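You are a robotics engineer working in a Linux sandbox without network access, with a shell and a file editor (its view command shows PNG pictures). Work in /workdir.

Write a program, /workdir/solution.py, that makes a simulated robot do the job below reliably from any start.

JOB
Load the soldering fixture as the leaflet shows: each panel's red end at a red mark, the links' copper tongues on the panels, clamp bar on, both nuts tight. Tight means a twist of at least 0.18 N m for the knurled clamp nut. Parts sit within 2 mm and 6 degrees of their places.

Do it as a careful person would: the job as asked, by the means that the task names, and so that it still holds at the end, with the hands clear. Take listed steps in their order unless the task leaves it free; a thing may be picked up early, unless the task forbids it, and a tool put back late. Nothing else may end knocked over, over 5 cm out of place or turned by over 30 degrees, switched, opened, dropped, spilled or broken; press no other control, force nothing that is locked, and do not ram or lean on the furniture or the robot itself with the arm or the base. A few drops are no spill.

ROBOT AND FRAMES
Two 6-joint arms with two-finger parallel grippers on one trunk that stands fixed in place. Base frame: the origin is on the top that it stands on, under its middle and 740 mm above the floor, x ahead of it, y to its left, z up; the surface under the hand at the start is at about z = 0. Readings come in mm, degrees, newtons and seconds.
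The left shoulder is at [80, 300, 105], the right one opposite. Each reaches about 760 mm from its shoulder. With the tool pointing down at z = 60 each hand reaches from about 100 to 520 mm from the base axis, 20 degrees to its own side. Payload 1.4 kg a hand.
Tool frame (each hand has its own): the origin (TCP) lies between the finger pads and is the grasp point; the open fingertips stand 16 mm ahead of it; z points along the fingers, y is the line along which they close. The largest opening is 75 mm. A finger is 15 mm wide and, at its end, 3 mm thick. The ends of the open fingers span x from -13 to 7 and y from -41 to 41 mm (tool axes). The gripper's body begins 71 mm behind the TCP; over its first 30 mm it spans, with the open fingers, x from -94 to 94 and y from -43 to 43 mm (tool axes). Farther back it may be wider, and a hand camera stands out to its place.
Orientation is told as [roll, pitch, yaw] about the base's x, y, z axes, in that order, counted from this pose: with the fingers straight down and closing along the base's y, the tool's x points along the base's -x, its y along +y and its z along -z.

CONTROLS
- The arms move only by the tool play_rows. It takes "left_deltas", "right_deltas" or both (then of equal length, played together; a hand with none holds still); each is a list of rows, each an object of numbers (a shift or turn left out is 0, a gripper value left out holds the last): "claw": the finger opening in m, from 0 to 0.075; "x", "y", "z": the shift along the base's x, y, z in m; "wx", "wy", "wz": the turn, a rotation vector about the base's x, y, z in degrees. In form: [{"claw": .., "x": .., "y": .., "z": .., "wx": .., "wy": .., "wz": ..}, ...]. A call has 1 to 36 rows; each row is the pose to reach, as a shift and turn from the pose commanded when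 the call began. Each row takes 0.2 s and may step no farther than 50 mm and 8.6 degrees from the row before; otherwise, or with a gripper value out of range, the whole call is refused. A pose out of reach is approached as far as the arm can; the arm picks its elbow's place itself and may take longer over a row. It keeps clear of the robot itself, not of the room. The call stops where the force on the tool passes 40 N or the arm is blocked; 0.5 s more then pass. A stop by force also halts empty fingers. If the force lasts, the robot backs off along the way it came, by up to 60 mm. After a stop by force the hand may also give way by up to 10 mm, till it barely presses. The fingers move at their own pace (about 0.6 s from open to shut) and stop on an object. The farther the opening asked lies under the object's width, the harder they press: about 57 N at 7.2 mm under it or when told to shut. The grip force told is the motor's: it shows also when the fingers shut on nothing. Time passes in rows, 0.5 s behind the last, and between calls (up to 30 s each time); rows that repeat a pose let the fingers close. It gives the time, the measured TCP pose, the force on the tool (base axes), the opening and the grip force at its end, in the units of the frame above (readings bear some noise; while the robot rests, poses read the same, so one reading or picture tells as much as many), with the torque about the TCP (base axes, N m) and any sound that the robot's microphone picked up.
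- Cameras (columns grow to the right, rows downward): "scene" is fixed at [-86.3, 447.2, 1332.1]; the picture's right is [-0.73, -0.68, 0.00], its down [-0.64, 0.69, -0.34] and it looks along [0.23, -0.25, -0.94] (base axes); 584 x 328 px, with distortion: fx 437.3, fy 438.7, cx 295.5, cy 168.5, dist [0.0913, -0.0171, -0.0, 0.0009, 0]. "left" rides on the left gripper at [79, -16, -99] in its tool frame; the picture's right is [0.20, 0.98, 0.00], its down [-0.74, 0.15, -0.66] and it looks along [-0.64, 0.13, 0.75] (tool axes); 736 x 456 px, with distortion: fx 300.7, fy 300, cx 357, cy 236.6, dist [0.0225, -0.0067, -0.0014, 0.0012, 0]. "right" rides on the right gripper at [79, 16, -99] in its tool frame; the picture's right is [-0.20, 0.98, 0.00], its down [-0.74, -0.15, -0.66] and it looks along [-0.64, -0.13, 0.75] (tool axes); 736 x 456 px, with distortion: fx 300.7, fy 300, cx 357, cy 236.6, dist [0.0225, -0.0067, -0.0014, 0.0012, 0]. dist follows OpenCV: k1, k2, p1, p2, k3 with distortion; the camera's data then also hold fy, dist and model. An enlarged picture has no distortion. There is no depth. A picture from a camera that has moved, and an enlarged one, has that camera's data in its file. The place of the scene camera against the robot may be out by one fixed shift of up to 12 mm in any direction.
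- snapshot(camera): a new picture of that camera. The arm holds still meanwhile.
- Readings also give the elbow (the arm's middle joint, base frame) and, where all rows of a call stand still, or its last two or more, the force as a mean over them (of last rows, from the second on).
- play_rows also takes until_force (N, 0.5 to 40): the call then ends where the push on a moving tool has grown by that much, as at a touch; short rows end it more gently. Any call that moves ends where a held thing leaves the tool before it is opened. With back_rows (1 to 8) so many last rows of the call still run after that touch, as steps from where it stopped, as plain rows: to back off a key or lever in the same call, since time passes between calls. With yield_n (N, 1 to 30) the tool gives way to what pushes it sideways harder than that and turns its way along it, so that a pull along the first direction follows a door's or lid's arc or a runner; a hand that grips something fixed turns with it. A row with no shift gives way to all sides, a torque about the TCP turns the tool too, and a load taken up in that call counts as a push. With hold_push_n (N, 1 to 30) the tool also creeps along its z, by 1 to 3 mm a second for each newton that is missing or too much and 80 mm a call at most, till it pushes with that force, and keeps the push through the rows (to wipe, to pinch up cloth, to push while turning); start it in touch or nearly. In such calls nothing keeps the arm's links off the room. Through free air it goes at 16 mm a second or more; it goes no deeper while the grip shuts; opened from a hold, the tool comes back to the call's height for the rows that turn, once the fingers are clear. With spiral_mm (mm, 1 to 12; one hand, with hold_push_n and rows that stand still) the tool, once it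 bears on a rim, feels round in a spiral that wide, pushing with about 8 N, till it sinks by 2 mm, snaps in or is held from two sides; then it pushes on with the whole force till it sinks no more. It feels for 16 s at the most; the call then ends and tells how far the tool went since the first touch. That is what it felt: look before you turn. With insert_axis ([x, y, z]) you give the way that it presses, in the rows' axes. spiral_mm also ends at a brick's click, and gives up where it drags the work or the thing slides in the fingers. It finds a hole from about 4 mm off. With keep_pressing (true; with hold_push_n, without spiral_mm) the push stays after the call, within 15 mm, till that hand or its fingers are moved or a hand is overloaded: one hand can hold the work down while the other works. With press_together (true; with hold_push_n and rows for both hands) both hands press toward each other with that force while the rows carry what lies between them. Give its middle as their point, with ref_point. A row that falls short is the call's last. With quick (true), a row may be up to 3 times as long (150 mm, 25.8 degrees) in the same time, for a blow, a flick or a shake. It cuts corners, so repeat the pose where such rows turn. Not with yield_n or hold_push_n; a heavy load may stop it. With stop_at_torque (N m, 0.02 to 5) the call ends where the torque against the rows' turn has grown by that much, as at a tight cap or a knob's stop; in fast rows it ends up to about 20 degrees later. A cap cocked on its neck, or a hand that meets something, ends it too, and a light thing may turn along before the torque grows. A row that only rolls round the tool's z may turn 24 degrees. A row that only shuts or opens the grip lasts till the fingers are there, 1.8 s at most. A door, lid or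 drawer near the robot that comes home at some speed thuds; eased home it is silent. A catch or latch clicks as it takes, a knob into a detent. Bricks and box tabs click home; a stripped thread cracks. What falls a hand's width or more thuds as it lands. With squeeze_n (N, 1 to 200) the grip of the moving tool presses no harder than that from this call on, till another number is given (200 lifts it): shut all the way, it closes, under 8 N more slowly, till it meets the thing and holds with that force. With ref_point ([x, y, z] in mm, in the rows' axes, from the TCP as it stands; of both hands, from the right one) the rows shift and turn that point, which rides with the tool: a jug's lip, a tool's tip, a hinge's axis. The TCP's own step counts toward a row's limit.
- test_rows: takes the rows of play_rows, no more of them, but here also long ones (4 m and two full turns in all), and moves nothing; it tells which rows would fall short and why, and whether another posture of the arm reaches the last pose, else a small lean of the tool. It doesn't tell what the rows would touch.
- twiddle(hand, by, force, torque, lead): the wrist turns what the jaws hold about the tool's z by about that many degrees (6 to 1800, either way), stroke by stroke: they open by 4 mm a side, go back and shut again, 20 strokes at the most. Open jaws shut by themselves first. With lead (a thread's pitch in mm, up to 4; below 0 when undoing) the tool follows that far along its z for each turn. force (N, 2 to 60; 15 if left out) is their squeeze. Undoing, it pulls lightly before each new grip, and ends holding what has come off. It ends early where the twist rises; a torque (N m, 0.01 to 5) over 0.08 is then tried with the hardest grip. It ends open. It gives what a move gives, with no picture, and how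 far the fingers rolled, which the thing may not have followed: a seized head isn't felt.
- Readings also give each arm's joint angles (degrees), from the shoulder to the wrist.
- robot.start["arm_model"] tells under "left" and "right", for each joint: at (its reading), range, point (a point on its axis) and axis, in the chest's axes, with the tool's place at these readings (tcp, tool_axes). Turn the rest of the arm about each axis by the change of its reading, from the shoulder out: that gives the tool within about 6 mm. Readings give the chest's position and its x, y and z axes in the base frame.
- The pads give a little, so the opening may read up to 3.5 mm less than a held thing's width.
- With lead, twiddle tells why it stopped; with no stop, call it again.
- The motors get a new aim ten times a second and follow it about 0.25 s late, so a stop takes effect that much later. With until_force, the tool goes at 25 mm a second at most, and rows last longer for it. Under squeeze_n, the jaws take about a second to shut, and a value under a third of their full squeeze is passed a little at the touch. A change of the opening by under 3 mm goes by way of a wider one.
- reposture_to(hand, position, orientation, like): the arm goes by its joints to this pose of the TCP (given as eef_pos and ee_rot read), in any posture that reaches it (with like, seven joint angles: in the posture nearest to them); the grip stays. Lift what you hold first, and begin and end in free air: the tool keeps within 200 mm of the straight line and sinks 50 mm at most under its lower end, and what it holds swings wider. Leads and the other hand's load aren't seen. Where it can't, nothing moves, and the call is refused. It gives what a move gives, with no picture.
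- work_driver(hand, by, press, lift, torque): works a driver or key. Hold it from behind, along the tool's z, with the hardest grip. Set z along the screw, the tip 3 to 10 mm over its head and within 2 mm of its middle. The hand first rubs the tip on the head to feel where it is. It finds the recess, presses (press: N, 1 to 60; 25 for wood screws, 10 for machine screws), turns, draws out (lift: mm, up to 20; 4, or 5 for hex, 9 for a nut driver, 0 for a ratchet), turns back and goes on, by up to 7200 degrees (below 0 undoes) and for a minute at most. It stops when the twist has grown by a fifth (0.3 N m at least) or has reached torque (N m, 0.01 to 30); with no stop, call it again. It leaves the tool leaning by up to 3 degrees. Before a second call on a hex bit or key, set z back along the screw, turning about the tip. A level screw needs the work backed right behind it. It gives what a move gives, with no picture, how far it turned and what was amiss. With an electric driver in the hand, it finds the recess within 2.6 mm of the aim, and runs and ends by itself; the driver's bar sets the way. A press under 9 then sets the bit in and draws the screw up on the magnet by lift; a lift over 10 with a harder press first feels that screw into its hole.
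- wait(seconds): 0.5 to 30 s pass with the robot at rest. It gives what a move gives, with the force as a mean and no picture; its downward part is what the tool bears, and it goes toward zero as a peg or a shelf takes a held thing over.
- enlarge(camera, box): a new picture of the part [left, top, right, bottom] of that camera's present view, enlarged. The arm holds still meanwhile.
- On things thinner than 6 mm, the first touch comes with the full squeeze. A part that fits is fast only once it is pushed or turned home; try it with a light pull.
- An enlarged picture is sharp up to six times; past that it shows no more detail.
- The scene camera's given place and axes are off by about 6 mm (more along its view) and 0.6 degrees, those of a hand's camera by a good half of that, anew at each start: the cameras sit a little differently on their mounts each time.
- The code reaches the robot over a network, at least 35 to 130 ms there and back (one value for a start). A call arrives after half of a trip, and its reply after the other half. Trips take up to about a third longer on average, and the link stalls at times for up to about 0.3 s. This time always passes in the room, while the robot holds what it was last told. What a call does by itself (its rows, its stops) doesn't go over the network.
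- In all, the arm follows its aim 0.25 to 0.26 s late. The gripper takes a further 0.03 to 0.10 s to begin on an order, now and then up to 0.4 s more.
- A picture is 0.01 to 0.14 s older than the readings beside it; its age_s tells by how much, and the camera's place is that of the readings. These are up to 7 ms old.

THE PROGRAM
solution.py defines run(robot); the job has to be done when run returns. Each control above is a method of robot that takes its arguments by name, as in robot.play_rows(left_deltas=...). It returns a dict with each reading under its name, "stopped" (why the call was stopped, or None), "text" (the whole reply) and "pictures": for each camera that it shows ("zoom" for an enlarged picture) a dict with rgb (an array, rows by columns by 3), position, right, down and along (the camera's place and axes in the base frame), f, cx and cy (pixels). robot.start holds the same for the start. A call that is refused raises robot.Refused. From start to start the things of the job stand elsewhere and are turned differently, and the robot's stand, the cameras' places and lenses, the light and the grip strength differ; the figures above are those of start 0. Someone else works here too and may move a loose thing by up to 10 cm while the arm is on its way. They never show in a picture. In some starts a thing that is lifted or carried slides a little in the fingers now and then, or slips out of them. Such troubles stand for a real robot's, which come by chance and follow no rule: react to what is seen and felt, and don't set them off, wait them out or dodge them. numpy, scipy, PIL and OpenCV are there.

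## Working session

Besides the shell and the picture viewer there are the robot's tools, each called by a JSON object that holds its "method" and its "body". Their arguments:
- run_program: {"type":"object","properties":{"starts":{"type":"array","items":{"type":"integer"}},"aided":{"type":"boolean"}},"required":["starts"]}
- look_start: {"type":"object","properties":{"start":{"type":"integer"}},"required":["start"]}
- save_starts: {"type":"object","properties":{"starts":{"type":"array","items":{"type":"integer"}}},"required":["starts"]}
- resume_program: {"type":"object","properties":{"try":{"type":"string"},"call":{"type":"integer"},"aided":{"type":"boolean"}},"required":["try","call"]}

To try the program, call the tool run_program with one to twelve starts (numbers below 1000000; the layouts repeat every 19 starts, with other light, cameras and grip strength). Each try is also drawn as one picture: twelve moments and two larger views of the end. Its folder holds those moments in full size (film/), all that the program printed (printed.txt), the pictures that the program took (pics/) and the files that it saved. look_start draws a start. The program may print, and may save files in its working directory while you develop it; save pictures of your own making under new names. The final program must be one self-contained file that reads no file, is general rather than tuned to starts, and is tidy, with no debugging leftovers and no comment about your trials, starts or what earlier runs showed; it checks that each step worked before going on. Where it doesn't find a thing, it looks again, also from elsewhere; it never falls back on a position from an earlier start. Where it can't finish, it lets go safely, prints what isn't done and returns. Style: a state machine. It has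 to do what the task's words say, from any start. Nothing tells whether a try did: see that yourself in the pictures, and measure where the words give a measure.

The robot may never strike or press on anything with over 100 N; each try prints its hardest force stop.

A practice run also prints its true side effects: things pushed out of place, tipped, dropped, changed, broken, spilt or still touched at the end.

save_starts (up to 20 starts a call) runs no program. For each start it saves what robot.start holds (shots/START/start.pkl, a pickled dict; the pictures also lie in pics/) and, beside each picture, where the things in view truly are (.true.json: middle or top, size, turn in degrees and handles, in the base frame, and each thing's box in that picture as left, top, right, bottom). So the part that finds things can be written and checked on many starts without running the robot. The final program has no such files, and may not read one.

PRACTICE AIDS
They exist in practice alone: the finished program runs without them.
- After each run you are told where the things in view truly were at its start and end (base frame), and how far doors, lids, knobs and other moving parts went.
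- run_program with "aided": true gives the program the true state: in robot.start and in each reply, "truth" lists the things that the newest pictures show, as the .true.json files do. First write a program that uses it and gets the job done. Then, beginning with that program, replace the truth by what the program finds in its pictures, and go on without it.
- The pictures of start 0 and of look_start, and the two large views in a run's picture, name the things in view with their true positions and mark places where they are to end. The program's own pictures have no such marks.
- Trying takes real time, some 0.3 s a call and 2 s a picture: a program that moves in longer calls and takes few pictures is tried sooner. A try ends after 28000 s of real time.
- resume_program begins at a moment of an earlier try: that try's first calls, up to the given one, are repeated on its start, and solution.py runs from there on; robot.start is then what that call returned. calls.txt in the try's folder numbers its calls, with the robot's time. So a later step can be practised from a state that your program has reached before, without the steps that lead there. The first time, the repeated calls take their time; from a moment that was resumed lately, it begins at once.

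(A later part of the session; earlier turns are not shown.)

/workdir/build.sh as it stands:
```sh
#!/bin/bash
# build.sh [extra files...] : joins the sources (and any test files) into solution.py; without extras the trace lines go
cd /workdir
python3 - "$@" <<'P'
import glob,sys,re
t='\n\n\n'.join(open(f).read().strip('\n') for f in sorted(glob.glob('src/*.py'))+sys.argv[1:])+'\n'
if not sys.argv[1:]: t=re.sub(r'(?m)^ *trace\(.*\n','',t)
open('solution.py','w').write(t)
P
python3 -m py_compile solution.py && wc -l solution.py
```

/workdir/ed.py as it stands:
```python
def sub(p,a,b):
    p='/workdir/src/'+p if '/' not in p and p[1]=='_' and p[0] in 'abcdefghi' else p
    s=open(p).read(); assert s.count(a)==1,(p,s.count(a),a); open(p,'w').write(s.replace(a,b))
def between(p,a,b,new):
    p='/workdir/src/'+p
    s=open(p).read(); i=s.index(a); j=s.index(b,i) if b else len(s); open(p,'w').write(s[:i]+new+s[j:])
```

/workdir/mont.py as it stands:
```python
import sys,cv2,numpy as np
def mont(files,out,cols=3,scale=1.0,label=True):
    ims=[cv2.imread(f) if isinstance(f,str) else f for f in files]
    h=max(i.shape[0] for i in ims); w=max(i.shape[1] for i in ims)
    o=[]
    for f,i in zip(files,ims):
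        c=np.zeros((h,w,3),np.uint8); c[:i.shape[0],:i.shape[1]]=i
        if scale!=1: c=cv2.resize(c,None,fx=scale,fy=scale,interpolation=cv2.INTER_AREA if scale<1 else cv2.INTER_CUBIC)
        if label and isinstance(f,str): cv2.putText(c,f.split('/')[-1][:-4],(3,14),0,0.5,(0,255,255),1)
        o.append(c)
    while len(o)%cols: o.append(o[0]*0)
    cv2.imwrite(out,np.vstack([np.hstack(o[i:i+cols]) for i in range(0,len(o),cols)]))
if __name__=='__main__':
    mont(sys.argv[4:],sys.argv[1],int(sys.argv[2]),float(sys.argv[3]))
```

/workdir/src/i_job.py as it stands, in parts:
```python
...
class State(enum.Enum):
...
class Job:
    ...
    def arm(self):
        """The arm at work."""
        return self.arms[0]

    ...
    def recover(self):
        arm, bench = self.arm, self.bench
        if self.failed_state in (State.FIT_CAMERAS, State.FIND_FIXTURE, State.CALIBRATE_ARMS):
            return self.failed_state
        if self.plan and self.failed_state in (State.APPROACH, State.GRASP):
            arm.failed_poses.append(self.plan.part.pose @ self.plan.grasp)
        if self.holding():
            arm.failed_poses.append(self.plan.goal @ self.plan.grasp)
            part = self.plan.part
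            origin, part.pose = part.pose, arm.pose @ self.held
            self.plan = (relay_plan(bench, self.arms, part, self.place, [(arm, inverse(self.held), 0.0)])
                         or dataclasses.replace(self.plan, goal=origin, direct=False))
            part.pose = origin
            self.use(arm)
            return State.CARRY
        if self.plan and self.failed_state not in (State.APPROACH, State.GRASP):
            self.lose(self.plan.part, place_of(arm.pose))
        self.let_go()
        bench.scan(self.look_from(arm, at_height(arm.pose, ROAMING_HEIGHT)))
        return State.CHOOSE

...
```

```bash
cd /workdir && cat src/b_shape.py src/e_kin.py; cat tr.sh sb.sh show.py rd.py
```

```text
# ----------------------------------------------------------------------------------------------
# Shapes: things made of coloured convex solids, and their outlines in a picture.
# ----------------------------------------------------------------------------------------------

NOTHING, PLATE, DARK, SHADED, RED, BLUE, CELL, WOOD, COPPER, STRIP, HOLE, STEEL, FINGER, PALM, MAT = range(15)


def contrast_table():
    """For two materials: the mix of a view's layers that is larger on the first."""
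    table = np.zeros((MAT + 1, MAT + 1, 5), np.float32)
    red, green, blue, greenness, warmth = np.eye(5)
    brightness = 0.4 * (red + green + blue)
    pairs = [
        (RED, (NOTHING, PLATE, DARK, SHADED, CELL, BLUE, STEEL, MAT, WOOD, COPPER, HOLE), red - green),
        (BLUE, (NOTHING, PLATE, DARK, SHADED, MAT, STEEL, WOOD), blue - 0.3 * red - 0.7 * green),
        (BLUE, (CELL,), 1.6 * (green - red)),
        (BLUE, (HOLE,), blue),
        (WOOD, (PLATE, STEEL), 3 * (green - blue)),
        (WOOD, (DARK, SHADED, CELL), 2.2 * (green - blue)),
        (WOOD, (MAT,), 1.2 * (red - blue)),
        (WOOD, (NOTHING,), 800 * warmth),
        (WOOD, (HOLE,), brightness),
        (WOOD, (STRIP,), 1.5 * green - 0.9 * red),
        (COPPER, (NOTHING, DARK, SHADED, CELL, MAT), 500 * warmth + 0.3 * brightness),
        (COPPER, (PLATE,), 900 * warmth),
        (COPPER, (WOOD,), red - green),
        (CELL, (DARK, SHADED), 1.2 * (blue - red)),
        (PLATE, (DARK,), brightness),
        (PLATE, (MAT,), -900 * greenness),
        (MAT, (DARK,), brightness),
        (NOTHING, (DARK, FINGER), brightness),
    ]
    for first, others, mix in pairs:
        for second in others:
            table[first, second] = mix
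            table[second, first] = np.negative(mix)
    return table


CONTRAST = contrast_table()


def box(x0, x1, y0, y1, z0, z1):
    return np.array(list(itertools.product((x0, x1), (y0, y1), (z0, z1))), float)


def cylinder(x, y, radius, z0, z1, sides=20):
    angles = np.arange(sides) * 2 * np.pi / sides
    radius *= 1 + (np.pi / sides) ** 2 / 3
    return np.array([(x + radius * np.cos(a), y + radius * np.sin(a), z)
                     for z in (z0, z1) for a in angles])


class Shape:
    """A list of (corners, material) solids, prepared for ray casting and outline finding."""

    def __init__(self, solids):
        self.solids = solids
        self.materials = np.array([material for _, material in solids])
        self.corners = np.vstack([corners for corners, _ in solids])
        planes, first_planes, edges, offset = [], [], [], 0
        for number, (corners, _) in enumerate(solids):
            hull = ConvexHull(corners)
            _, keep, face = np.unique(hull.equations.round(4) + 0.0, axis=0,
                                      return_index=True, return_inverse=True)
            face = face.ravel() + len(planes)
            for one, neighbours in enumerate(hull.neighbors):
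                for other in neighbours:
                    if face[one] < face[other]:
                        ends = np.intersect1d(hull.simplices[one], hull.simplices[other]) + offset
                        edges.append((*ends, face[one], face[other], number))
            first_planes.append(len(planes))
            planes.extend(hull.equations[keep])
            offset += len(corners)
        self.planes, self.first_planes, self.edges = map(np.array, (planes, first_planes, edges))

    def cast(self, pose, rays):
        """Depth and material that the camera's rays meet, with the shape at this pose before it."""
        eye = place_of(inverse(pose))
        slope = (self.planes[:, :3] @ pose[:3, :3].T).astype(np.float32) @ rays.T.astype(np.float32)
        slope[slope == 0] = 1e-9
        depth = -(self.planes[:, :3] @ eye + self.planes[:, 3]).astype(np.float32)[:, None] / slope
        enter = np.maximum.reduceat(np.where(slope < 0, depth, -np.inf), self.first_planes)
        leave = np.minimum.reduceat(np.where(slope > 0, depth, np.inf), self.first_planes)
        enter[(enter >= leave) | (enter <= 0)] = np.inf
        nearest = enter.min(axis=0)
        return nearest, np.where(np.isfinite(nearest), self.materials[enter.argmin(axis=0)], NOTHING)

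    def distance(self, points):
        """Roughly how far the nearest of these points (own frame) is outside the shape."""
        heights = self.planes[:, :3] @ points.T + self.planes[:, 3:]
        return float(np.maximum.reduceat(heights, self.first_planes).min())

    def rim_samples(self, pose, spacing):
        """Points on the solids' silhouettes, as (corner, corner, share of the way, material)."""
        facing = self.planes[:, :3] @ place_of(inverse(pose)) + self.planes[:, 3] > 0
        corners = apply(pose, self.corners)
        edges = self.edges[facing[self.edges[:, 2]] != facing[self.edges[:, 3]]]
        start, end = corners[edges[:, 0]], corners[edges[:, 1]]
        angle = np.linalg.norm(unit(start) - unit(end), axis=1)
        counts = np.minimum(np.floor(angle / spacing + 0.85), 160).astype(int)
        shares = np.concatenate([(np.arange(n) + 0.5) / max(n, 1) for n in counts])
        edges = np.repeat(edges, counts, axis=0)
        return edges[:, 0], edges[:, 1], shares, self.materials[edges[:, 4]]


class View:
    """A picture without distortion, and the camera's pose as the robot reads it."""

    def __init__(self, picture):
        self.f, self.centre = picture["f"], np.array([picture["cx"], picture["cy"]])
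        rgb = np.ascontiguousarray(picture["rgb"])
        if picture.get("dist") is not None:
            lens = np.array([[self.f, 0, self.centre[0]], [0, self.f, self.centre[1]], [0, 0, 1]])
            true_lens = lens.copy()
            true_lens[1, 1] = picture["fy"]
            rgb = cv2.undistort(rgb, true_lens, np.array(picture["dist"], float), None, lens)
        self.rgb = cv2.GaussianBlur(rgb.astype(np.float32), (0, 0), 0.8)
        red, green, blue = np.moveaxis(self.rgb + 10, -1, 0)
        self.layers = np.dstack([self.rgb, green / (red + green + blue), (red - blue) / (red + green + blue + 300)])
        self.size = np.array(rgb.shape[1::-1])
        axes = np.column_stack([picture["right"], picture["down"], picture["along"]])
        self.read_pose = shift(*picture["position"]) @ turn(*rotation_vector(axes))
        self.pose, self.fingers = self.read_pose, []

    def project(self, points):
        return points[..., :2] / np.maximum(points[..., 2:], 1.0) * self.f + self.centre

    def rays(self, pixels):
        flat = (np.asarray(pixels, float) - self.centre) / self.f
        return np.concatenate([flat, np.ones(flat.shape[:-1] + (1,))], axis=-1)

    def inside(self, pixels, margin=0):
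        return np.all((pixels >= margin) & (pixels <= self.size - 1 - margin), axis=-1)

    def area(self, point, zoom):
        """The box to enlarge, so as to see a point of the camera's frame that many times larger."""
        half = self.size / zoom / 2
        middle = np.clip(self.project(point), half, self.size - half)
        return [int(value) for value in (*(middle - half), *(middle + half))]

    def pixels(self, points):
        return self.project(apply(inverse(self.pose), points))

    def ground(self, pixels, height):
        """The points of the base frame at this height that show at these pixels."""
        rays, eye = self.rays(pixels) @ self.pose[:3, :3].T, place_of(self.pose)
        return eye + rays * (height - eye[2]) / np.minimum(rays[..., 2:], -1e-3)

    def paint(self):
        return paint_of(self.rgb)

    def colours(self, pixels):
        pixels = pixels.astype(np.float32)
        return cv2.remap(self.layers, pixels[..., 0], pixels[..., 1], cv2.INTER_LINEAR,
                         borderMode=cv2.BORDER_REPLICATE)


def paint_of(colours):
    """Names the material of each colour, where the colour alone tells it."""
    rgb = colours[..., :3]
    r, g, b = np.moveaxis(rgb, -1, 0)
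    bluish = (b - r > 0.2 * b + 8) & (b > g + 4)
    tests = {
        RED: (r - g > 35) & (g - b < 0.25 * (r - g)),
        WOOD: (r - b > 0.14 * r + 4) & (r > g - 3) & (g - b > 0.55 * (r - b)),
        BLUE: bluish & (g - r > 0.36 * (b - r)),
        CELL: bluish,
        MAT: (g - r > 0.12 * g + 3) & (g - b > 0.04 * g),
        DARK: (r + g + b < 330) & (np.ptp(rgb, axis=-1) < 16),
    }
    return np.select(list(tests.values()), list(tests), NOTHING).astype(np.uint8)


def cast_all(scene, rays):
    depth, material = np.full(len(rays), np.inf), np.full(len(rays), NOTHING)
    for shape, pose in scene:
        new_depth, new_material = shape.cast(pose, rays)
        material = np.where(new_depth < depth, new_material, material)
        depth = np.minimum(depth, new_depth)
    return depth, material


class Outline:
    """Those points of a shape's outline that show in a view as an edge between two colours."""

    def __init__(self, view, shape, pose, others=(), spacing=7.0):
        first, second, shares, own = shape.rim_samples(pose, spacing / view.f)
        self.along = unit(shape.corners[second] - shape.corners[first])
        self.points = shape.corners[first] + shares[:, None] * (shape.corners[second] - shape.corners[first])
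        self.source = np.column_stack([first, second, shares, own])
        pixels, normals = self.project(view, pose)
        shown = view.inside(pixels, 4) & (apply(pose, self.points)[:, 2] > 20) & (own != STEEL)
        self.keep(shown)
        pixels, normals, own = pixels[shown], normals[shown], own[shown]
        self.mix = np.zeros((0, 4), np.float32)
        if not len(pixels):
            return
        probes = np.vstack([pixels + normals * step for step in (0.4, -0.4, 2.5, -2.5)])
        depth, material = cast_all([(shape, pose), *others], view.rays(probes))
        depth, material = depth.reshape(4, -1), material.reshape(4, -1)
        mix = CONTRAST[material[0], material[1]]
        shown = ((depth[:2].max(axis=0) > apply(pose, self.points)[:, 2] - 1.0) & mix.any(axis=1)
                 & (material[0] == material[2]) & (material[1] == material[3])
                 & (material[:2] == own).any(axis=0))
        self.keep(shown)
        self.mix = mix[shown]

    def __len__(self):
        return len(self.points)

    def keep(self, chosen):
        self.points, self.along, self.source = self.points[chosen], self.along[chosen], self.source[chosen]

    def project(self, view, pose):
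        pixels = view.project(apply(pose, self.points))
        tangents = unit(view.project(apply(pose, self.points + 0.1 * self.along)) - pixels)
        return pixels, tangents[:, ::-1] * (1, -1)

    def best_shifts(self, view, pose, shifts, width):
        """Up to three distinct shifts (camera axes) that lay the outline well on edges, and how well."""
        normals = self.project(view, pose)[1] * width
        pixels = view.project(apply(pose, self.points) + shifts[:, None])
        step = np.sum((view.colours(pixels + normals) - view.colours(pixels - normals)) * self.mix, axis=2)
        merits, best = np.tanh(step / 40).mean(axis=1), []
        for i in np.argsort(-merits)[:30]:
            if all(length(shifts[i] - other) > 4 for other, _ in best):
                best.append((shifts[i], merits[i]))
        return best[:3]

    def search(self, view, pose, reach):
        """Looks across the outline for the edges: where they are, their normals, which were found."""
        pixels, normals = self.project(view, pose)
        steps = np.arange(-reach - 2, reach + 3)
        line = pixels[:, None] + normals[:, None] * steps[:, None]
        side = 1.5 * normals[:, None, ::-1] * (1, -1)
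        colours = (view.colours(line - side) + view.colours(line) + view.colours(line + side)) / 3
        profile = np.einsum("nsc,nc->ns", colours, self.mix)
        slope = (profile[:, 2:] - profile[:, :-2]) / 2
        before, peak, after = slope[:, :-2], slope[:, 1:-1], slope[:, 2:]
        nearness = 1 - 0.5 * (steps[2:-2] / reach) ** 2
        merit = np.where((peak >= before) & (peak >= after), peak, 0) * nearness
        best = np.arange(len(merit)), merit.argmax(axis=1)
        bend = np.maximum(2 * peak[best] - before[best] - after[best], 1e-6)
        offset = best[1] - reach + np.clip((after[best] - before[best]) / (2 * bend), -0.5, 0.5)
        return pixels + normals * offset[:, None], normals, merit[best] > 3.0


class Fit:
    """A shape's pose before the camera, adjusted until its outline lies on the picture's edges.

    doubt: how far the guess may be off, as a shift along and a turn about the shape's own axes.
    """

    def __init__(self, view, shape, guess, doubt, others=(), reaches=(14, 8, 4, 3), start=None,
                 spacing=7.0):
        self.pose = guess if start is None else start
        self.share, self.count, self.merit, self.spread = 0.0, 0, -math.inf, np.array(doubt, float)
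        firmness = np.diag(1 / np.square(doubt, dtype=float))
        for reach in reaches:
            outline = Outline(view, shape, self.pose, others, spacing)
            if len(outline) < 6:
                return
            for _ in range(2):
                edges, normals, found = outline.search(view, self.pose, reach)
                for softness in np.geomspace(reach / 2, max(reach / 6, 0.6), 4):
                    self._step(view, outline.points[found], edges[found], normals[found],
                               softness, guess, firmness)
        edges, normals, found = outline.search(view, self.pose, 3)
        misses = np.sum((edges - outline.project(view, self.pose)[0]) * normals, axis=1)
        self.matched = found & (np.abs(misses) < 1.5)
        self.outline, self.count, self.share = outline, int(self.matched.sum()), self.matched.mean()
        surprise = np.sum((difference(inverse(guess) @ self.pose, np.eye(4)) / doubt) ** 2)
        self.merit = self.count - 2.0 * (len(outline) - self.count) - surprise

    def _step(self, view, points, edges, normals, softness, guess, firmness):
        seen = apply(self.pose, points)
        misses = np.sum((edges - view.project(seen)) * normals, axis=1)
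        pull = np.column_stack([normals, -np.sum(normals * seen[:, :2], axis=1) / seen[:, 2]])
        pull = pull * view.f / seen[:, 2:] @ self.pose[:3, :3]
        jacobian = np.hstack([pull, np.radians(np.cross(points, pull))])
        weights = 0.5 / (1 + (misses / softness) ** 2) ** 2
        to_guess = difference(inverse(self.pose) @ guess, np.eye(4))
        covariance = np.linalg.inv(jacobian.T * weights @ jacobian + firmness)
        step = covariance @ (jacobian.T * weights @ misses + firmness @ to_guess)
        self.pose = self.pose @ moved(np.eye(4), step)
        self.spread = np.sqrt(np.diag(covariance))
# ----------------------------------------------------------------------------------------------
# Kinematics, from the robot's own arm model.
# ----------------------------------------------------------------------------------------------

class Linkage:
    """An arm's six angles: swing, upper arm, elbow, wrist pitch, wrist side tilt, roll."""

    def __init__(self, model, chest):
        real = [i for i, axis in enumerate(model["axis"]) if any(axis)]
        axes, at, ranges = (np.array(model[key], float)[real] for key in ("axis", "at", "range"))
        points = np.array(model["point"])[real] + chest
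        tool = shift(*np.add(model["tcp"], chest)) @ turn(*rotation_vector(np.array(model["tool_axes"]).T))
        wrist = points[5] + axes[5] * np.dot(points[4] - points[5], axes[5])
        self.base = np.array([*points[0, :2], points[1, 2]])
        self.offset, self.upper, self.fore, self.drop = np.linalg.norm(
            np.diff([self.base, *points[1:4], wrist], axis=0), axis=1)
        self.wrist = apply(inverse(tool), wrist)
        angles = self.angles(tool)
        swung = turn(z=angles[0])[:3, :3]
        signs = np.sign(np.sum(axes * swung.T[[2, 1, 1, 1, 0, 2]], axis=1))
        self.limits = np.sort(angles[:, None] + signs[:, None] * (ranges - at[:, None]), axis=1)
        self.limits[2, 0] = 12.0

    def pose(self, angles):
        swing, upper, elbow, pitch, side, roll = angles
        return (shift(*self.base) @ turn(z=swing) @ shift(x=self.offset) @ turn(y=upper)
                @ shift(z=self.upper) @ turn(y=elbow) @ shift(z=self.fore) @ turn(y=pitch)
                @ shift(z=-self.drop) @ turn(x=side) @ turn(z=roll) @ TOOL_DOWN @ shift(*-self.wrist))

    def angles(self, pose):
        """The angles for a tool pose; out of reach, the elbow comes out straight."""
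        x, y, z = apply(pose, self.wrist) - self.base
        swing = math.atan2(y, x)
        hand = turn(z=-math.degrees(swing)) @ pose @ TOOL_DOWN
        pitch, roll = math.atan2(hand[0, 2], hand[2, 2]), math.atan2(hand[1, 0], hand[1, 1])
        side = -math.atan2(hand[1, 2], math.hypot(hand[1, 0], hand[1, 1]))
        out = math.hypot(x, y) - self.offset + self.drop * math.sin(pitch)
        up = z + self.drop * math.cos(pitch)
        bend = (out ** 2 + up ** 2 - self.upper ** 2 - self.fore ** 2) / (2 * self.upper * self.fore)
        elbow = math.acos(min(max(bend, -1.0), 1.0))
        upper = math.atan2(out, up) - math.atan2(self.fore * math.sin(elbow),
                                                 self.upper + self.fore * math.cos(elbow))
        return np.degrees([swing, upper, elbow, pitch - upper - elbow, side, roll])

    def margin(self, angles):
        """How many degrees the joint nearest to its end has left."""
        return float(min((angles - self.limits[:, 0]).min(), (self.limits[:, 1] - angles).min()))

    def path(self, start, end, shares):
        """Tool poses on the way between two, with the wrist swinging round the arm's base."""
        def polar(pose):
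            angles, wrist = self.angles(pose), apply(pose, self.wrist) - self.base
            return np.array([angles[0], length(wrist[:2]), wrist[2], angles[1:4].sum(), *angles[4:]])

        return [shift(*self.base) @ turn(z=swing) @ shift(x=out, z=up) @ turn(y=pitch) @ turn(x=side)
                @ turn(z=roll) @ TOOL_DOWN @ shift(*-self.wrist)
                for swing, out, up, pitch, side, roll
                in polar(start) + np.outer(shares, polar(end) - polar(start))]


class Calibration:
    """The fixture's place and both arms' errors, fitted to the hands' sightings of the fixture.

    An arm's values: six joint offsets, two sags, and a shift and a tilt of its foot.
    """

    ARM_DOUBT = (0.7, 0.6, 0.6, 2.5, 2.5, 3.5, 0.5, 0.3, 20, 20, 20, 0.3, 1.0)
    SIGHTING_DOUBT = np.array([1.0, 1.0, 1.0, 0.25, 0.25, 0.25])
    START_DOUBT = 1.8     # of the TCP's read place in the pose that the arm starts in
    SLOTS = {"left": slice(3, 16), "right": slice(16, 29)}

    def __init__(self):
        self.doubt = np.array((30, 30, 6) + 2 * self.ARM_DOUBT)
        self.prior, self.values = np.zeros((2, len(self.doubt)))
        self.clues, self.slopes, self.postures = [], [], []

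    def begin(self, fixture, arms):
        self.prior[:3] = self.values[:3] = *fixture[:2, 3], yaw_of(fixture)
        for arm in arms:
            self.solve(functools.partial(self.start_misses, arm))

    def fixture(self, values=None):
        x, y, yaw = (self.values if values is None else values)[:3]
        return shift(x, y) @ turn(z=yaw)

    def foot(self, arm, values):
        return moved(np.eye(4), np.r_[values[self.SLOTS[arm.side]][8:], 0])

    def errors(self, arm, angles, values):
        """True minus read joint angles: a fixed part, and a sag that grows with the arm's reach."""
        own = values[self.SLOTS[arm.side]]
        upper, fore = np.sin(np.radians([angles[1], angles[1] + angles[2]]))
        return own[:6] + [0, own[6] * (upper + fore - 1.2), own[7] * (fore - 0.9), 0, 0, 0]

    def true_pose(self, arm, read_pose, values=None):
        values, angles = self.values if values is None else values, arm.linkage.angles(read_pose)
        return self.foot(arm, values) @ arm.linkage.pose(angles + self.errors(arm, angles, values))

    def read_angles(self, arm, true_pose):
        angles = arm.linkage.angles(inverse(self.foot(arm, self.values)) @ true_pose)
        return angles - self.errors(arm, angles, self.values)

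    def start_misses(self, arm, values):
        return difference(arm.start_pose, self.true_pose(arm, arm.start_pose, values))[:3] / self.START_DOUBT

    def sighting_misses(self, arm, read_pose, tool_on_fixture, values):
        seen = self.fixture(values) @ tool_on_fixture
        return difference(seen, self.true_pose(arm, read_pose, values)) / self.SIGHTING_DOUBT

    def add(self, arm, tool_on_fixture):
        angles = arm.linkage.angles(arm.read_pose)
        if not any(other is arm and np.abs(old - angles).max() < 8 for other, old in self.postures):
            self.postures.append((arm, angles))
            self.solve(functools.partial(self.sighting_misses, arm, arm.read_pose, tool_on_fixture))
            trace("calib", arm.side, self.clues[-1](self.values), self.values[:3], self.values[self.SLOTS[arm.side]])

    def solve(self, clue):
        """Fits the values anew with one more clue: a function of them that should give zeros."""
        steps = np.eye(len(self.values)) / 10
        self.clues.append(clue)
        self.slopes.append(10 * np.transpose([clue(self.values + step) for step in steps] - clue(self.values)))
        jacobian = np.vstack(self.slopes + [np.diag(1 / self.doubt)])
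        for _ in range(4):
            misses = [known(self.values) for known in self.clues] + [(self.values - self.prior) / self.doubt]
            self.values = self.values - np.linalg.lstsq(jacobian, np.concatenate(misses), rcond=None)[0]
#!/bin/bash
# tr.sh run from to [grep] [width]
awk -v a=$2 -v b=$3 '$1>=a && $1<=b' runs/$1/trace.txt | grep "${4:-.}" | cut -c1-${5:-150}
#!/bin/bash
# sb.sh run [lines] : what led to each setback
for d in runs/$1*; do echo "== $d"; grep -v "  seen\|^[0-9]* fixture\|  inspect\|calib\|STATE" $d/trace.txt | grep -B${2:-2} "Setback\|no longer\|not found" | cut -c1-170; done
# show.py run cols scale [w] n... : views with their fits
from dev import *
a=sys.argv[1:];run,cols,sc=a[0],int(a[1]),float(a[2]);mode=a[3] if not a[3].isdigit() else 'p'
st,log=load(run+'*');ims=[]
for n in map(int,[x for x in a[3:] if x.isdigit()]):
    e=log[n];v=getview(e);im=draw(v,[],sc)
    for tag,pose,args,vp in e[4]:
        if not args or mode=='r': continue
        sh=shp(args[0])
        if mode=='w': wire(v,sh,pose,sc,im)
        else:
            o=Outline(v,sh,pose,v.fingers+[(shp(s),inverse(vp)@p) for s,p in args[3] if s],5)
            if not len(o): continue
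            ed,nr,f=o.search(v,pose,3);px=o.project(v,pose)[0];m=f&(abs(np.sum((ed-px)*nr,1))<1.5)
            for p,k in zip(px,m): cv2.circle(im,tuple(int(round(x)) for x in ((p+.5)*sc-.5)),1,(0,255,0) if k else (255,0,255),-1)
    cv2.putText(im,f'{n} {v.side}',(3,12),0,.45,(0,255,255));ims.append(im)
H=max(i.shape[0] for i in ims);W=max(i.shape[1] for i in ims)
out=np.zeros((H*-(-len(ims)//cols),W*cols,3),np.uint8)
for k,i in enumerate(ims): out[k//cols*H:][:i.shape[0],k%cols*W:][:,:i.shape[1]]=i
cv2.imwrite('view/m.png',out)
from dev import *
st,log=load(sys.argv[1]+'*');h=sys.argv[2];a,b=int(sys.argv[3]),int(sys.argv[4])
for i,e in list(enumerate(log))[a:b]:
    o=e[3]
    if h+'_eef_pos' in o: print(i,o[h+'_eef_pos'],o[h+'_ee_rot'],o[h+'_force'],o[h+'_wrist_torque'],o[h+'_grip_width'],'STOP' if o['stopped'] else '')
    else: print(i,e[0])
```

```bash
cd /workdir && cp cfg.py cfg_wedge.py && echo 'CFG={}' > cfg.py && python3 - <<'P'
from ed import *
sub('src/i_job.py','''        if self.plan and self.failed_state in (State.APPROACH, State.GRASP):
            arm.failed''','''        fetching = self.failed_state in (State.APPROACH, State.LOOSEN, State.GRASP)
        if self.plan and fetching:
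            arm.failed''')
sub('src/i_job.py','''if self.plan and self.failed_state not in (State.APPROACH, State.GRASP):''','''if self.plan and not fetching:''')
P
./build.sh cfg.py rec.py; ls runs/039_start25 runs/039_start25/film
```

```text
2008 solution.py
runs/039_start25:
calls.txt
ck.pkl
film
film.png
log.pkl
pics
printed.txt
solution.py
start.pkl
trace.txt

runs/039_start25/film:
00_0s.png
01_29s.png
02_58s.png
03_83s.png
04_108s.png
05_139s.png
06_187s.png
07_233s.png
08_290s.png
09_363s.png
10_451s.png
11_558s.png
```

{"method": "run_program", "body": {"starts": [27,28,29,30], "aided": true}}

```text
start 27: the program ran to its end; ended at 755 s after 613 calls; force stops 0; side effects: none; picture: runs/044_start27/film.png
truly, at the start (base frame, mm): red-tipped solar panel middle [119.0, 128.0, 17.0], turned -86.0 degrees; red-tipped solar panel middle [125.0, 36.0, 17.0], turned 94.0 degrees; red-tipped solar panel middle [183.0, 133.0, 17.0], turned 94.0 degrees; red-tipped solar panel middle [189.0, 41.0, 17.0], turned -86.0 degrees; red-tipped solar panel middle [250.0, 91.0, 17.0], turned -86.0 degrees; tab link middle [153.0, -440.0, 15.0], turned -87.0 degrees; tab link middle [332.0, -650.0, 11.0], turned 162.0 degrees; tab link middle [202.0, -457.0, 15.0], turned -72.0 degrees; tab link middle [214.0, -542.0, 15.0], turned -87.0 degrees; clamp bar middle [372.0, -149.0, 6.0], turned -94.0 degrees; knurled clamp nut middle [297.0, -468.0, 12.0], turned 126.0 degrees; knurled clamp nut middle [403.0, -515.0, 8.0], turned -14.0 degrees; leaflet middle [555.0, -147.0, 133.0], turned -79.0 degrees; black parts tray middle [214.0, -489.0, 5.0], turned -87.0 degrees; panel rest middle [186.0, 87.0, 8.0], turned -86.0 degrees
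truly, at the end (base frame, mm): red-tipped solar panel middle [262.0, -74.0, 22.0], turned 0.0 degrees; red-tipped solar panel middle [262.0, -306.0, 22.0], turned 0.0 degrees; red-tipped solar panel middle [262.0, -190.0, 22.0], turned 0.0 degrees; red-tipped solar panel middle [262.0, -132.0, 22.0], turned 180.0 degrees; red-tipped solar panel middle [262.0, -248.0, 22.0], turned 180.0 degrees; tab link middle [228.0, -277.0, 23.0], turned 90.0 degrees; tab link middle [296.0, -103.0, 23.0], turned -90.0 degrees; tab link middle [228.0, -161.0, 23.0], turned 90.0 degrees; tab link middle [297.0, -219.0, 23.0], turned -91.0 degrees; clamp bar middle [262.0, -190.0, 29.0], turned -90.0 degrees; knurled clamp nut middle [262.0, -348.0, 43.0], turned 168.0 degrees; knurled clamp nut middle [262.0, -32.0, 43.0], turned -65.0 degrees; black parts tray middle [214.0, -489.0, 5.0], turned -87.0 degrees; panel rest middle [186.0, 87.0, 8.0], turned -86.0 degrees
The fixture is loaded and both nuts are tight.
real s 1857 cpu 83 calls 613

start 28: the program ran to its end; ended at 955 s after 862 calls; force stops 0; side effects: none; picture: runs/044_start28/film.png
truly, at the start (base frame, mm): red-tipped solar panel middle [273.0, 257.0, 17.0], turned -91.0 degrees; red-tipped solar panel middle [272.0, 165.0, 17.0], turned 89.0 degrees; red-tipped solar panel middle [337.0, 257.0, 17.0], turned 89.0 degrees; red-tipped solar panel middle [336.0, 165.0, 17.0], turned -91.0 degrees; red-tipped solar panel middle [401.0, 210.0, 17.0], turned -91.0 degrees; tab link middle [177.0, -347.0, 15.0], turned -94.0 degrees; tab link middle [169.0, -452.0, 15.0], turned -94.0 degrees; tab link middle [283.0, -337.0, 15.0], turned -9.0 degrees; tab link middle [204.0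, -501.0, 16.0], turned 86.0 degrees; clamp bar middle [368.0, -188.0, 6.0], turned 90.0 degrees; knurled clamp nut middle [377.0, -415.0, 8.0], turned 28.0 degrees; knurled clamp nut middle [303.0, -510.0, 12.0], turned -5.0 degrees; panel rest middle [337.0, 211.0, 8.0], turned -91.0 degrees; leaflet middle [540.0, -123.0, 133.0], turned -93.0 degrees; black parts tray middle [230.0, -404.0, 5.0], turned -94.0 degrees
truly, at the end (base frame, mm): red-tipped solar panel middle [262.0, -90.0, 22.0], turned 0.0 degrees; red-tipped solar panel middle [262.0, -206.0, 22.0], turned 0.0 degrees; red-tipped solar panel middle [262.0, -32.0, 22.0], turned -180.0 degrees; red-tipped solar panel middle [262.0, 26.0, 22.0], turned 0.0 degrees; red-tipped solar panel middle [262.0, -148.0, 22.0], turned -180.0 degrees; tab link middle [296.0, -3.0, 23.0], turned -90.0 degrees; tab link middle [228.0, -61.0, 23.0], turned 90.0 degrees; tab link middle [296.0, -119.0, 23.0], turned -90.0 degrees; tab link middle [227.0, -177.0, 23.0], turned 90.0 degrees; clamp bar middle [263.0, -90.0, 29.0], turned 90.0 degrees; knurled clamp nut middle [262.0, 68.0, 43.0], turned 158.0 degrees; knurled clamp nut middle [262.0, -248.0, 43.0], turned 82.0 degrees; black parts tray middle [231.0, -407.0, 5.0], turned -94.0 degrees; panel rest middle [337.0, 211.0, 8.0], turned -91.0 degrees
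Setback with the link between panels 1 and 2: the fingers did not close on the part.
Setback with the clamp bar: the bar's end is not seen.
The fixture is loaded and both nuts are tight.
real s 2405 cpu 96 calls 862

start 29: the program ran to its end; ended at 621 s after 681 calls; force stops 0; side effects: none; picture: runs/044_start29/film.png
truly, at the start (base frame, mm): red-tipped solar panel middle [115.0, 156.0, 17.0], turned -97.0 degrees; red-tipped solar panel middle [103.0, 65.0, 17.0], turned 83.0 degrees; red-tipped solar panel middle [178.0, 148.0, 17.0], turned 83.0 degrees; red-tipped solar panel middle [166.0, 57.0, 17.0], turned -97.0 degrees; red-tipped solar panel middle [236.0, 94.0, 17.0], turned -97.0 degrees; tab link middle [136.0, -537.0, 11.0], turned 168.0 degrees; tab link middle [202.0, -603.0, 15.0], turned -99.0 degrees; tab link middle [273.0, -508.0, 15.0], turned -99.0 degrees; tab link middle [256.0, -612.0, 15.0], turned -99.0 degrees; clamp bar middle [435.0, -185.0, 6.0], turned 95.0 degrees; knurled clamp nut middle [323.0, -572.0, 12.0], turned 178.0 degrees; knurled clamp nut middle [280.0, -688.0, 9.0], turned -121.0 degrees; leaflet middle [586.0, -199.0, 133.0], turned -87.0 degrees; black parts tray middle [267.0, -560.0, 5.0], turned -99.0 degrees; panel rest middle [172.0, 102.0, 8.0], turned -97.0 degrees
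truly, at the end (base frame, mm): red-tipped solar panel middle [262.0, -248.0, 22.0], turned 180.0 degrees; red-tipped solar panel middle [262.0, -306.0, 22.0], turned 0.0 degrees; red-tipped solar panel middle [262.0, -190.0, 22.0], turned 0.0 degrees; red-tipped solar panel middle [262.0, -132.0, 22.0], turned 180.0 degrees; red-tipped solar panel middle [262.0, -74.0, 22.0], turned 0.0 degrees; tab link middle [228.0, -277.0, 23.0], turned 90.0 degrees; tab link middle [296.0, -103.0, 23.0], turned -90.0 degrees; tab link middle [296.0, -219.0, 23.0], turned -90.0 degrees; tab link middle [228.0, -161.0, 23.0], turned 90.0 degrees; clamp bar middle [262.0, -191.0, 29.0], turned 90.0 degrees; knurled clamp nut middle [262.0, -32.0, 43.0], turned -69.0 degrees; knurled clamp nut middle [280.0, -688.0, 9.0], turned -121.0 degrees; black parts tray middle [267.0, -560.0, 5.0], turned -99.0 degrees; panel rest middle [172.0, 102.0, 8.0], turned -97.0 degrees; leaflet middle [586.0, -199.0, 133.0], turned -87.0 degrees
Setback with the nut beside panel 5: no nut is within reach.
Setback with the nut beside panel 5: no nut is within reach.
Setback with the nut beside panel 5: no nut is within reach.
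Setback with the nut beside panel 5: no nut is within reach.
Not done: nut beside panel 5.
real s 1549 cpu 76 calls 681

start 30: the program ran to its end; ended at 802 s after 694 calls; force stops 0; side effects: none; picture: runs/044_start30/film.png
truly, at the start (base frame, mm): red-tipped solar panel middle [187.0, 208.0, 17.0], turned -92.0 degrees; red-tipped solar panel middle [184.0, 116.0, 17.0], turned 88.0 degrees; red-tipped solar panel middle [251.0, 205.0, 17.0], turned 88.0 degrees; red-tipped solar panel middle [248.0, 113.0, 17.0], turned -92.0 degrees; red-tipped solar panel middle [313.0, 157.0, 17.0], turned -92.0 degrees; tab link middle [154.0, -449.0, 15.0], turned -102.0 degrees; tab link middle [131.0, -552.0, 15.0], turned -102.0 degrees; tab link middle [208.0, -460.0, 15.0], turned -102.0 degrees; tab link middle [185.0, -564.0, 15.0], turned -102.0 degrees; clamp bar middle [348.0, -202.0, 6.0], turned 91.0 degrees; knurled clamp nut middle [319.0, -412.0, 9.0], turned -129.0 degrees; knurled clamp nut middle [451.0, -407.0, 8.0], turned -14.0 degrees; leaflet middle [559.0, -131.0, 133.0], turned -92.0 degrees; panel rest middle [249.0, 159.0, 8.0], turned -92.0 degrees; black parts tray middle [199.0, -513.0, 5.0], turned -102.0 degrees
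truly, at the end (base frame, mm): red-tipped solar panel middle [262.0, -74.0, 22.0], turned 0.0 degrees; red-tipped solar panel middle [262.0, -190.0, 22.0], turned 0.0 degrees; red-tipped solar panel middle [262.0, -306.0, 22.0], turned 0.0 degrees; red-tipped solar panel middle [262.0, -248.0, 22.0], turned 180.0 degrees; red-tipped solar panel middle [262.0, -132.0, 22.0], turned 180.0 degrees; tab link middle [228.0, -161.0, 23.0], turned 90.0 degrees; tab link middle [228.0, -277.0, 23.0], turned 90.0 degrees; tab link middle [296.0, -103.0, 23.0], turned -90.0 degrees; tab link middle [296.0, -219.0, 23.0], turned -90.0 degrees; clamp bar middle [262.0, -189.0, 29.0], turned 90.0 degrees; knurled clamp nut middle [262.0, -348.0, 43.0], turned 134.0 degrees; knurled clamp nut middle [262.0, -32.0, 43.0], turned 11.0 degrees; black parts tray middle [199.0, -513.0, 5.0], turned -102.0 degrees; panel rest middle [249.0, 159.0, 8.0], turned -92.0 degrees
The fixture is loaded and both nuts are tight.
real s 1929 cpu 86 calls 694
```

```bash
cd /workdir && ./sb.sh 044_start28 4; grep -n "seen nut" runs/044_start29/trace.txt | tail -8; cat t_job.py dev.py; grep "plan " runs/044_start2[78]/trace.txt | cut -c1-170
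```

```text
== runs/044_start28
287 approach [-0.9 1.3 1.1] right (439.1 -378.7 1.1 y60.6 t1.3)->(303.3 -2.9 12.0 y90.0 t0.0) lean0 True c2
289 pregrasp v288 (439.0 -378.0 0.1 y60.6 t0.9) sh0.99 n109 m107 d[ 0.5 0.5 -1. -0.4 0. -0. ]
292 at grasp [ -8. 0.6 -14. -0.3 2.7 -0.3] [-8.4 -2.6 18.8]
293 closed 32.10 [ -8.1 0.6 -13.9 -0.3 2.7 -0.3] [-6.8 -3.8 19.2] 39.00
293 PRINT Setback with the link between panels 1 and 2: the fingers did not close on the part.
--
592 held v591 (262.9 -89.1 45.5 y90.3 t0.3) sh1.00 n62 m62 d[ 0. 0. 0.1 -0. 0.1 -0. ]
593 bar end v592 (261.6 -87.5 45.5 y90.1 t0.7) sh0.27 n16 m-79 d[ 1.8 -0.7 0.7 0.1 -0.7 -0.3] [1. 0.3 0.8 0.5 0.4 0.1]
594 held v593 (262.9 -89.1 45.5 y90.3 t0.3) sh1.00 n62 m62 d[ 0. -0. -0. 0. -0. 0.]
595 bar end v594 (261.6 -87.4 45.4 y90.1 t0.8) sh0.29 n17 m-76 d[ 1.9 -0.8 0.8 0.1 -0.7 -0.2] [0.9 0.3 0.8 0.5 0.4 0.1]
595 PRINT Setback with the clamp bar: the bar's end is not seen.
349:461   seen nut v460 (322.1 -573.7 4.1 y-0.1 t3.1) sh1.00 n43 m43
350:461   seen nut v460 (334.7 -575.4 -2.4 y0.2 t12.0) sh1.00 n43 m40
430:536   seen nut v535 (321.7 -573.8 7.2 y-0.0 t1.7) sh1.00 n54 m53
431:536   seen nut v535 (278.4 -687.4 7.1 y-1.2 t18.0) sh1.00 n26 m26
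534:668   seen nut v667 (279.1 -689.5 2.8 y-1.7 t18.9) sh1.00 n33 m32
539:671   seen nut v670 (280.2 -690.8 2.8 y-1.5 t17.9) sh0.94 n34 m29
544:674   seen nut v673 (279.7 -690.2 2.6 y-0.9 t17.9) sh0.94 n34 m29
549:678   seen nut v677 (279.7 -690.3 2.7 y-1.0 t18.1) sh0.94 n34 m29
from dev import *
import io
class FakeRobot:
    Refused=RuntimeError
def getjob(run,n=None):
    d=glob.glob(f'runs/{run}')[0]
    ck=pickle.load(open(d+'/ck.pkl','rb'));st=pickle.load(open(d+'/start.pkl','rb'))
    if n is None: n=min(ck)
    R=FakeRobot();R.start=st
    class U(pickle.Unpickler):
        def persistent_load(s,i): return R if i=='REC' else KINDS[int(i[1:])] if i[0]=='K' else None if i=='V' else globals()[i[1:]]
    job=U(io.BytesIO(ck[n][1])).load();job.bench.update_assembly()
    for arm in job.arms: arm.lens=View(st['pictures'][arm.side])
    return job
import glob,pickle,sys,time,json,os
import numpy as np
np.set_printoptions(precision=2,suppress=True,linewidth=200)
for _f in sorted(glob.glob('/workdir/src/*.py')):
    exec(compile(open(_f).read(),_f,'exec'),globals())
from mont import mont
def trace(*a): pass
def draw(view,items,scale=1,im=None):
    if im is None: im=cv2.resize(np.clip(view.rgb[...,::-1],0,255).astype(np.uint8),None,fx=scale,fy=scale,interpolation=cv2.INTER_CUBIC)
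    for fit in items:
        if not hasattr(fit,'outline'): continue
        px,_=fit.outline.project(view,fit.pose)
        for p,m in zip(px,fit.matched):
            cv2.circle(im,tuple(int(round(v)) for v in ((p+.5)*scale-.5)),1,(0,255,0) if m else (255,0,255),-1)
    return im
def wire(view,shape,pose,scale=1,im=None,col=(0,255,255)):
    if im is None: im=draw(view,[],scale)
    C=apply(pose,shape.corners);px=(view.project(C)+.5)*scale-.5
    facing = shape.planes[:, :3] @ place_of(inverse(pose)) + shape.planes[:, 3] > 0
    for e in shape.edges:
        if (facing[e[2]] or facing[e[3]]) and min(C[e[0],2],C[e[1],2])>10:
            cv2.line(im,tuple(int(v*16) for v in px[e[0]]),tuple(int(v*16) for v in px[e[1]]),col,1,cv2.LINE_AA,4)
    return im

def param_fit(build,par,views,poses,others=None,fixed=(),iters=(6,4,3,3),doubt=(20,20,20,8,8,8),extra=None,guess=None,pw=0.1):
    names=[k for k in par if k not in fixed];N=len(names);extra=extra or [()]*len(views)
    doubt=np.broadcast_to(np.array(doubt,float),(len(views),6));guess=guess or list(poses);par0=dict(par)
    for reach in iters:
        SH={}
        for ex in set(extra):
            sh=Shape(build(*ex,**par));D=[]
            for k in names:
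                q=dict(par);q[k]+=0.01
                D.append((np.vstack([c for c,_ in build(*ex,**q)])-sh.corners)/0.01)
            SH[ex]=sh,np.array(D)
        obs=[]
        for i,v in enumerate(views):
            sh,D=SH[extra[i]]
            o=Outline(v,sh,poses[i],others[i] if others else (),4.0);e,n,f=o.search(v,poses[i],reach)
            a,b,s=o.source[f,0].astype(int),o.source[f,1].astype(int),o.source[f,2:3]
            obs.append([o.points[f],D[:,a]*(1-s)+D[:,b]*s,e[f],n[f]])
        for soft in np.geomspace(reach/2,max(reach/6,.6),5):
            H=np.zeros((N+6*len(views),)*2);g=np.zeros(len(H));R=[]
            H[range(N),range(N)]+=pw**2;g[:N]+=pw**2*np.array([par0[k]-par[k] for k in names])
            for i,(P,dP,e,n) in enumerate(obs):
                seen=apply(poses[i],P);r=np.sum((e-views[i].project(seen))*n,1);R.append(r)
                pull=np.column_stack([n,-np.sum(n*seen[:,:2],1)/seen[:,2]])*views[i].f/seen[:,2:]@poses[i][:3,:3]
                J=np.hstack([np.einsum('knc,nc->nk',dP,pull),pull,np.radians(np.cross(P,pull))]);w=1/(1+(r/soft)**2)**2
                idx=np.r_[:N,N+6*i:N+6*i+6]
                H[np.ix_(idx,idx)]+=J.T*w@J;g[idx]+=J.T*w@r
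                H[idx[N:],idx[N:]]+=1/doubt[i]**2;g[idx[N:]]+=difference(inverse(poses[i])@guess[i],np.eye(4))/doubt[i]**2
            x=np.linalg.solve(H,g)
            for j,k in enumerate(names): par[k]+=x[j]
            for i in range(len(views)):
                poses[i]=poses[i]@moved(np.eye(4),x[N+6*i:][:6]);obs[i][0]=obs[i][0]+np.tensordot(x[:N],obs[i][1],1)
    R=np.concatenate(R)
    print('med',np.median(abs(R)),len(R),{k:round(float(v),2) for k,v in par.items()})
    return par,poses
from lib0 import rpy2R
def rpose(o,h):
    T=np.eye(4);T[:3,:3]=rpy2R(o[h+'_ee_rot']);T[:3,3]=o[h+'_eef_pos'];return T
def load(run):
    st,log=pickle.load(open(glob.glob(f'/workdir/runs/{run}/log.pkl')[0],'rb'));return st,log
def getview(e):
    p=dict(list(e[3]['pictures'].values())[0]);p['rgb']=cv2.imdecode(p['rgb'],1);v=View(p);v.side='scene'
    if e[1]: v.pose=e[1]['pose'];v.mount=e[1]['mount'];v.side=e[1]['side'];v.fingers=[(finger_shape(round(e[1]['opening'])+.01),inverse(v.mount))]
    v.truth=e[3].get('truth')
    return v
def views(run): 
    out=[]
    for i,e in enumerate(load(run)[1]):
        if e[3]['pictures']: v=getview(e);v.n=i;out.append(v)
    return out
_SC={}
def shp(s):
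    if isinstance(s,str): return globals()[s]
    if id(s) not in _SC: _SC[id(s)]=(s,Shape(s))
    return _SC[id(s)][1]
runs/044_start27/trace.txt:50 plan panel 1 left (121.5 128.9 15.1 y94.1 t0.4)->(263.1 -74.1 20.0 y179.9 t0.0) lean0 True c21
runs/044_start27/trace.txt:80 plan panel 3 right (183.7 131.7 14.3 y-86.2 t0.1)->(263.1 -189.4 20.0 y179.9 t0.0) lean14 True c10
runs/044_start27/trace.txt:114 plan panel 5 right (125.5 36.9 15.6 y-86.0 t0.5)->(263.3 -305.1 20.0 y179.9 t0.0) lean0 True c10
runs/044_start27/trace.txt:136 plan panel 2 right (190.5 41.7 14.9 y94.0 t0.4)->(263.4 -131.3 20.0 y-0.1 t0.0) lean0 True c1
runs/044_start27/trace.txt:156 plan panel 4 right (252.7 94.4 16.5 y94.0 t0.3)->(263.1 -247.4 20.0 y-0.1 t0.0) lean14 True c8
runs/044_start27/trace.txt:190 plan link between panels 1 and 2 right (327.0 -650.8 0.7 y-18.1 t0.6)->(303.2 -102.4 12.0 y89.9 t0.0) lean14 True c9
runs/044_start27/trace.txt:242 plan link between panels 3 and 4 right (218.0 -538.9 4.8 y93.2 t2.0)->(302.9 -218.4 12.0 y89.9 t0.0) lean0 True c1
runs/044_start27/trace.txt:285 plan link between panels 2 and 3 right (205.9 -452.7 7.5 y108.3 t3.3)->(223.6 -160.2 12.0 y-90.1 t0.0) lean0 True c1
runs/044_start27/trace.txt:333 plan link between panels 4 and 5 right (158.3 -437.7 5.9 y92.9 t1.0)->(223.2 -276.2 12.0 y-90.1 t0.0) lean0 True c5
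runs/044_start27/trace.txt:374 plan clamp bar right (374.0 -146.4 -1.6 y85.5 t0.2)->(263.1 -189.2 23.0 y89.9 t0.0) lean0 True c1
runs/044_start27/trace.txt:403 plan nut beside panel 1 right (401.8 -514.4 -0.1 y-2.0 t1.6)->(263.4 -31.1 35.0 y14.9 t0.0) lean0 True c5
runs/044_start27/trace.txt:508 plan nut beside panel 5 right (296.2 -468.5 4.6 y-2.3 t4.7)->(262.4 -347.0 35.0 y74.8 t0.0) lean0 True c4
runs/044_start28/trace.txt:24 plan panel 1 left (337.8 164.0 15.2 y88.8 t0.1)->(263.5 26.0 20.0 y179.9 t0.0) lean0 True c4
runs/044_start28/trace.txt:48 plan panel 3 left (279.6 254.8 13.6 y87.7 t0.2)->(263.5 -89.9 20.0 y179.9 t0.0) lean0 True c7
runs/044_start28/trace.txt:69 plan panel 5 right (274.4 165.1 14.4 y-91.2 t0.3)->(263.3 -206.1 20.0 y179.9 t0.0) lean23 True c15
runs/044_start28/trace.txt:91 plan panel 2 left (338.2 257.4 13.8 y-90.8 t0.3)->(264.0 -31.9 20.0 y-0.0 t0.0) lean0 True c4
runs/044_start28/trace.txt:112 plan panel 4 left (401.9 209.6 15.1 y89.3 t0.3)->(263.9 -147.9 20.0 y-0.1 t0.0) lean14 True c9
runs/044_start28/trace.txt:176 plan link between panels 1 and 2 right (197.6 -498.8 5.0 y-94.7 t1.0)->(303.3 -2.9 12.0 y90.0 t0.0) lean0 True c7
runs/044_start28/trace.txt:230 plan link between panels 1 and 2 right (183.2 -344.1 4.2 y85.4 t0.2)->(303.3 -2.9 12.0 y90.0 t0.0) lean0 True c12
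runs/044_start28/trace.txt:283 plan link between panels 1 and 2 right (440.0 -380.0 0.0 y60.0 t0.0)->(303.3 -2.9 12.0 y90.0 t0.0) lean0 True c2
runs/044_start28/trace.txt:312 plan link between panels 1 and 2 right (437.4 -379.0 1.6 y60.3 t1.5)->(303.3 -2.9 12.0 y90.0 t0.0) lean0 True c8
runs/044_start28/trace.txt:352 plan link between panels 3 and 4 right (280.9 -335.6 5.5 y171.7 t0.7)->(303.1 -118.8 12.0 y90.0 t0.0) lean14 True c12
runs/044_start28/trace.txt:403 plan link between panels 2 and 3 right (173.0 -451.3 4.5 y85.5 t1.2)->(223.7 -60.6 12.0 y-90.0 t0.0) lean0 True c3
runs/044_start28/trace.txt:445 plan link between panels 4 and 5 right (195.4 -503.3 6.1 y-94.6 t2.7)->(223.5 -176.7 12.0 y-90.0 t0.0) lean14 True c8
runs/044_start28/trace.txt:576 plan clamp bar right (366.7 -189.6 -1.4 y89.8 t0.2)->(263.1 -89.7 23.0 y89.9 t0.0) lean0 True c1
runs/044_start28/trace.txt:604 plan clamp bar right (440.0 -340.0 0.0 y89.9 t0.0)->(263.1 -89.7 23.0 y89.9 t0.0) lean14 True c8
runs/044_start28/trace.txt:635 plan nut beside panel 1 right (374.8 -416.8 -1.9 y-0.8 t0.9)->(263.2 68.3 35.0 y164.9 t0.0) lean0 True c7
runs/044_start28/trace.txt:751 plan nut beside panel 5 right (300.9 -513.1 4.7 y0.4 t7.0)->(262.6 -247.6 35.0 y-0.1 t0.0) lean0 True c5
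```

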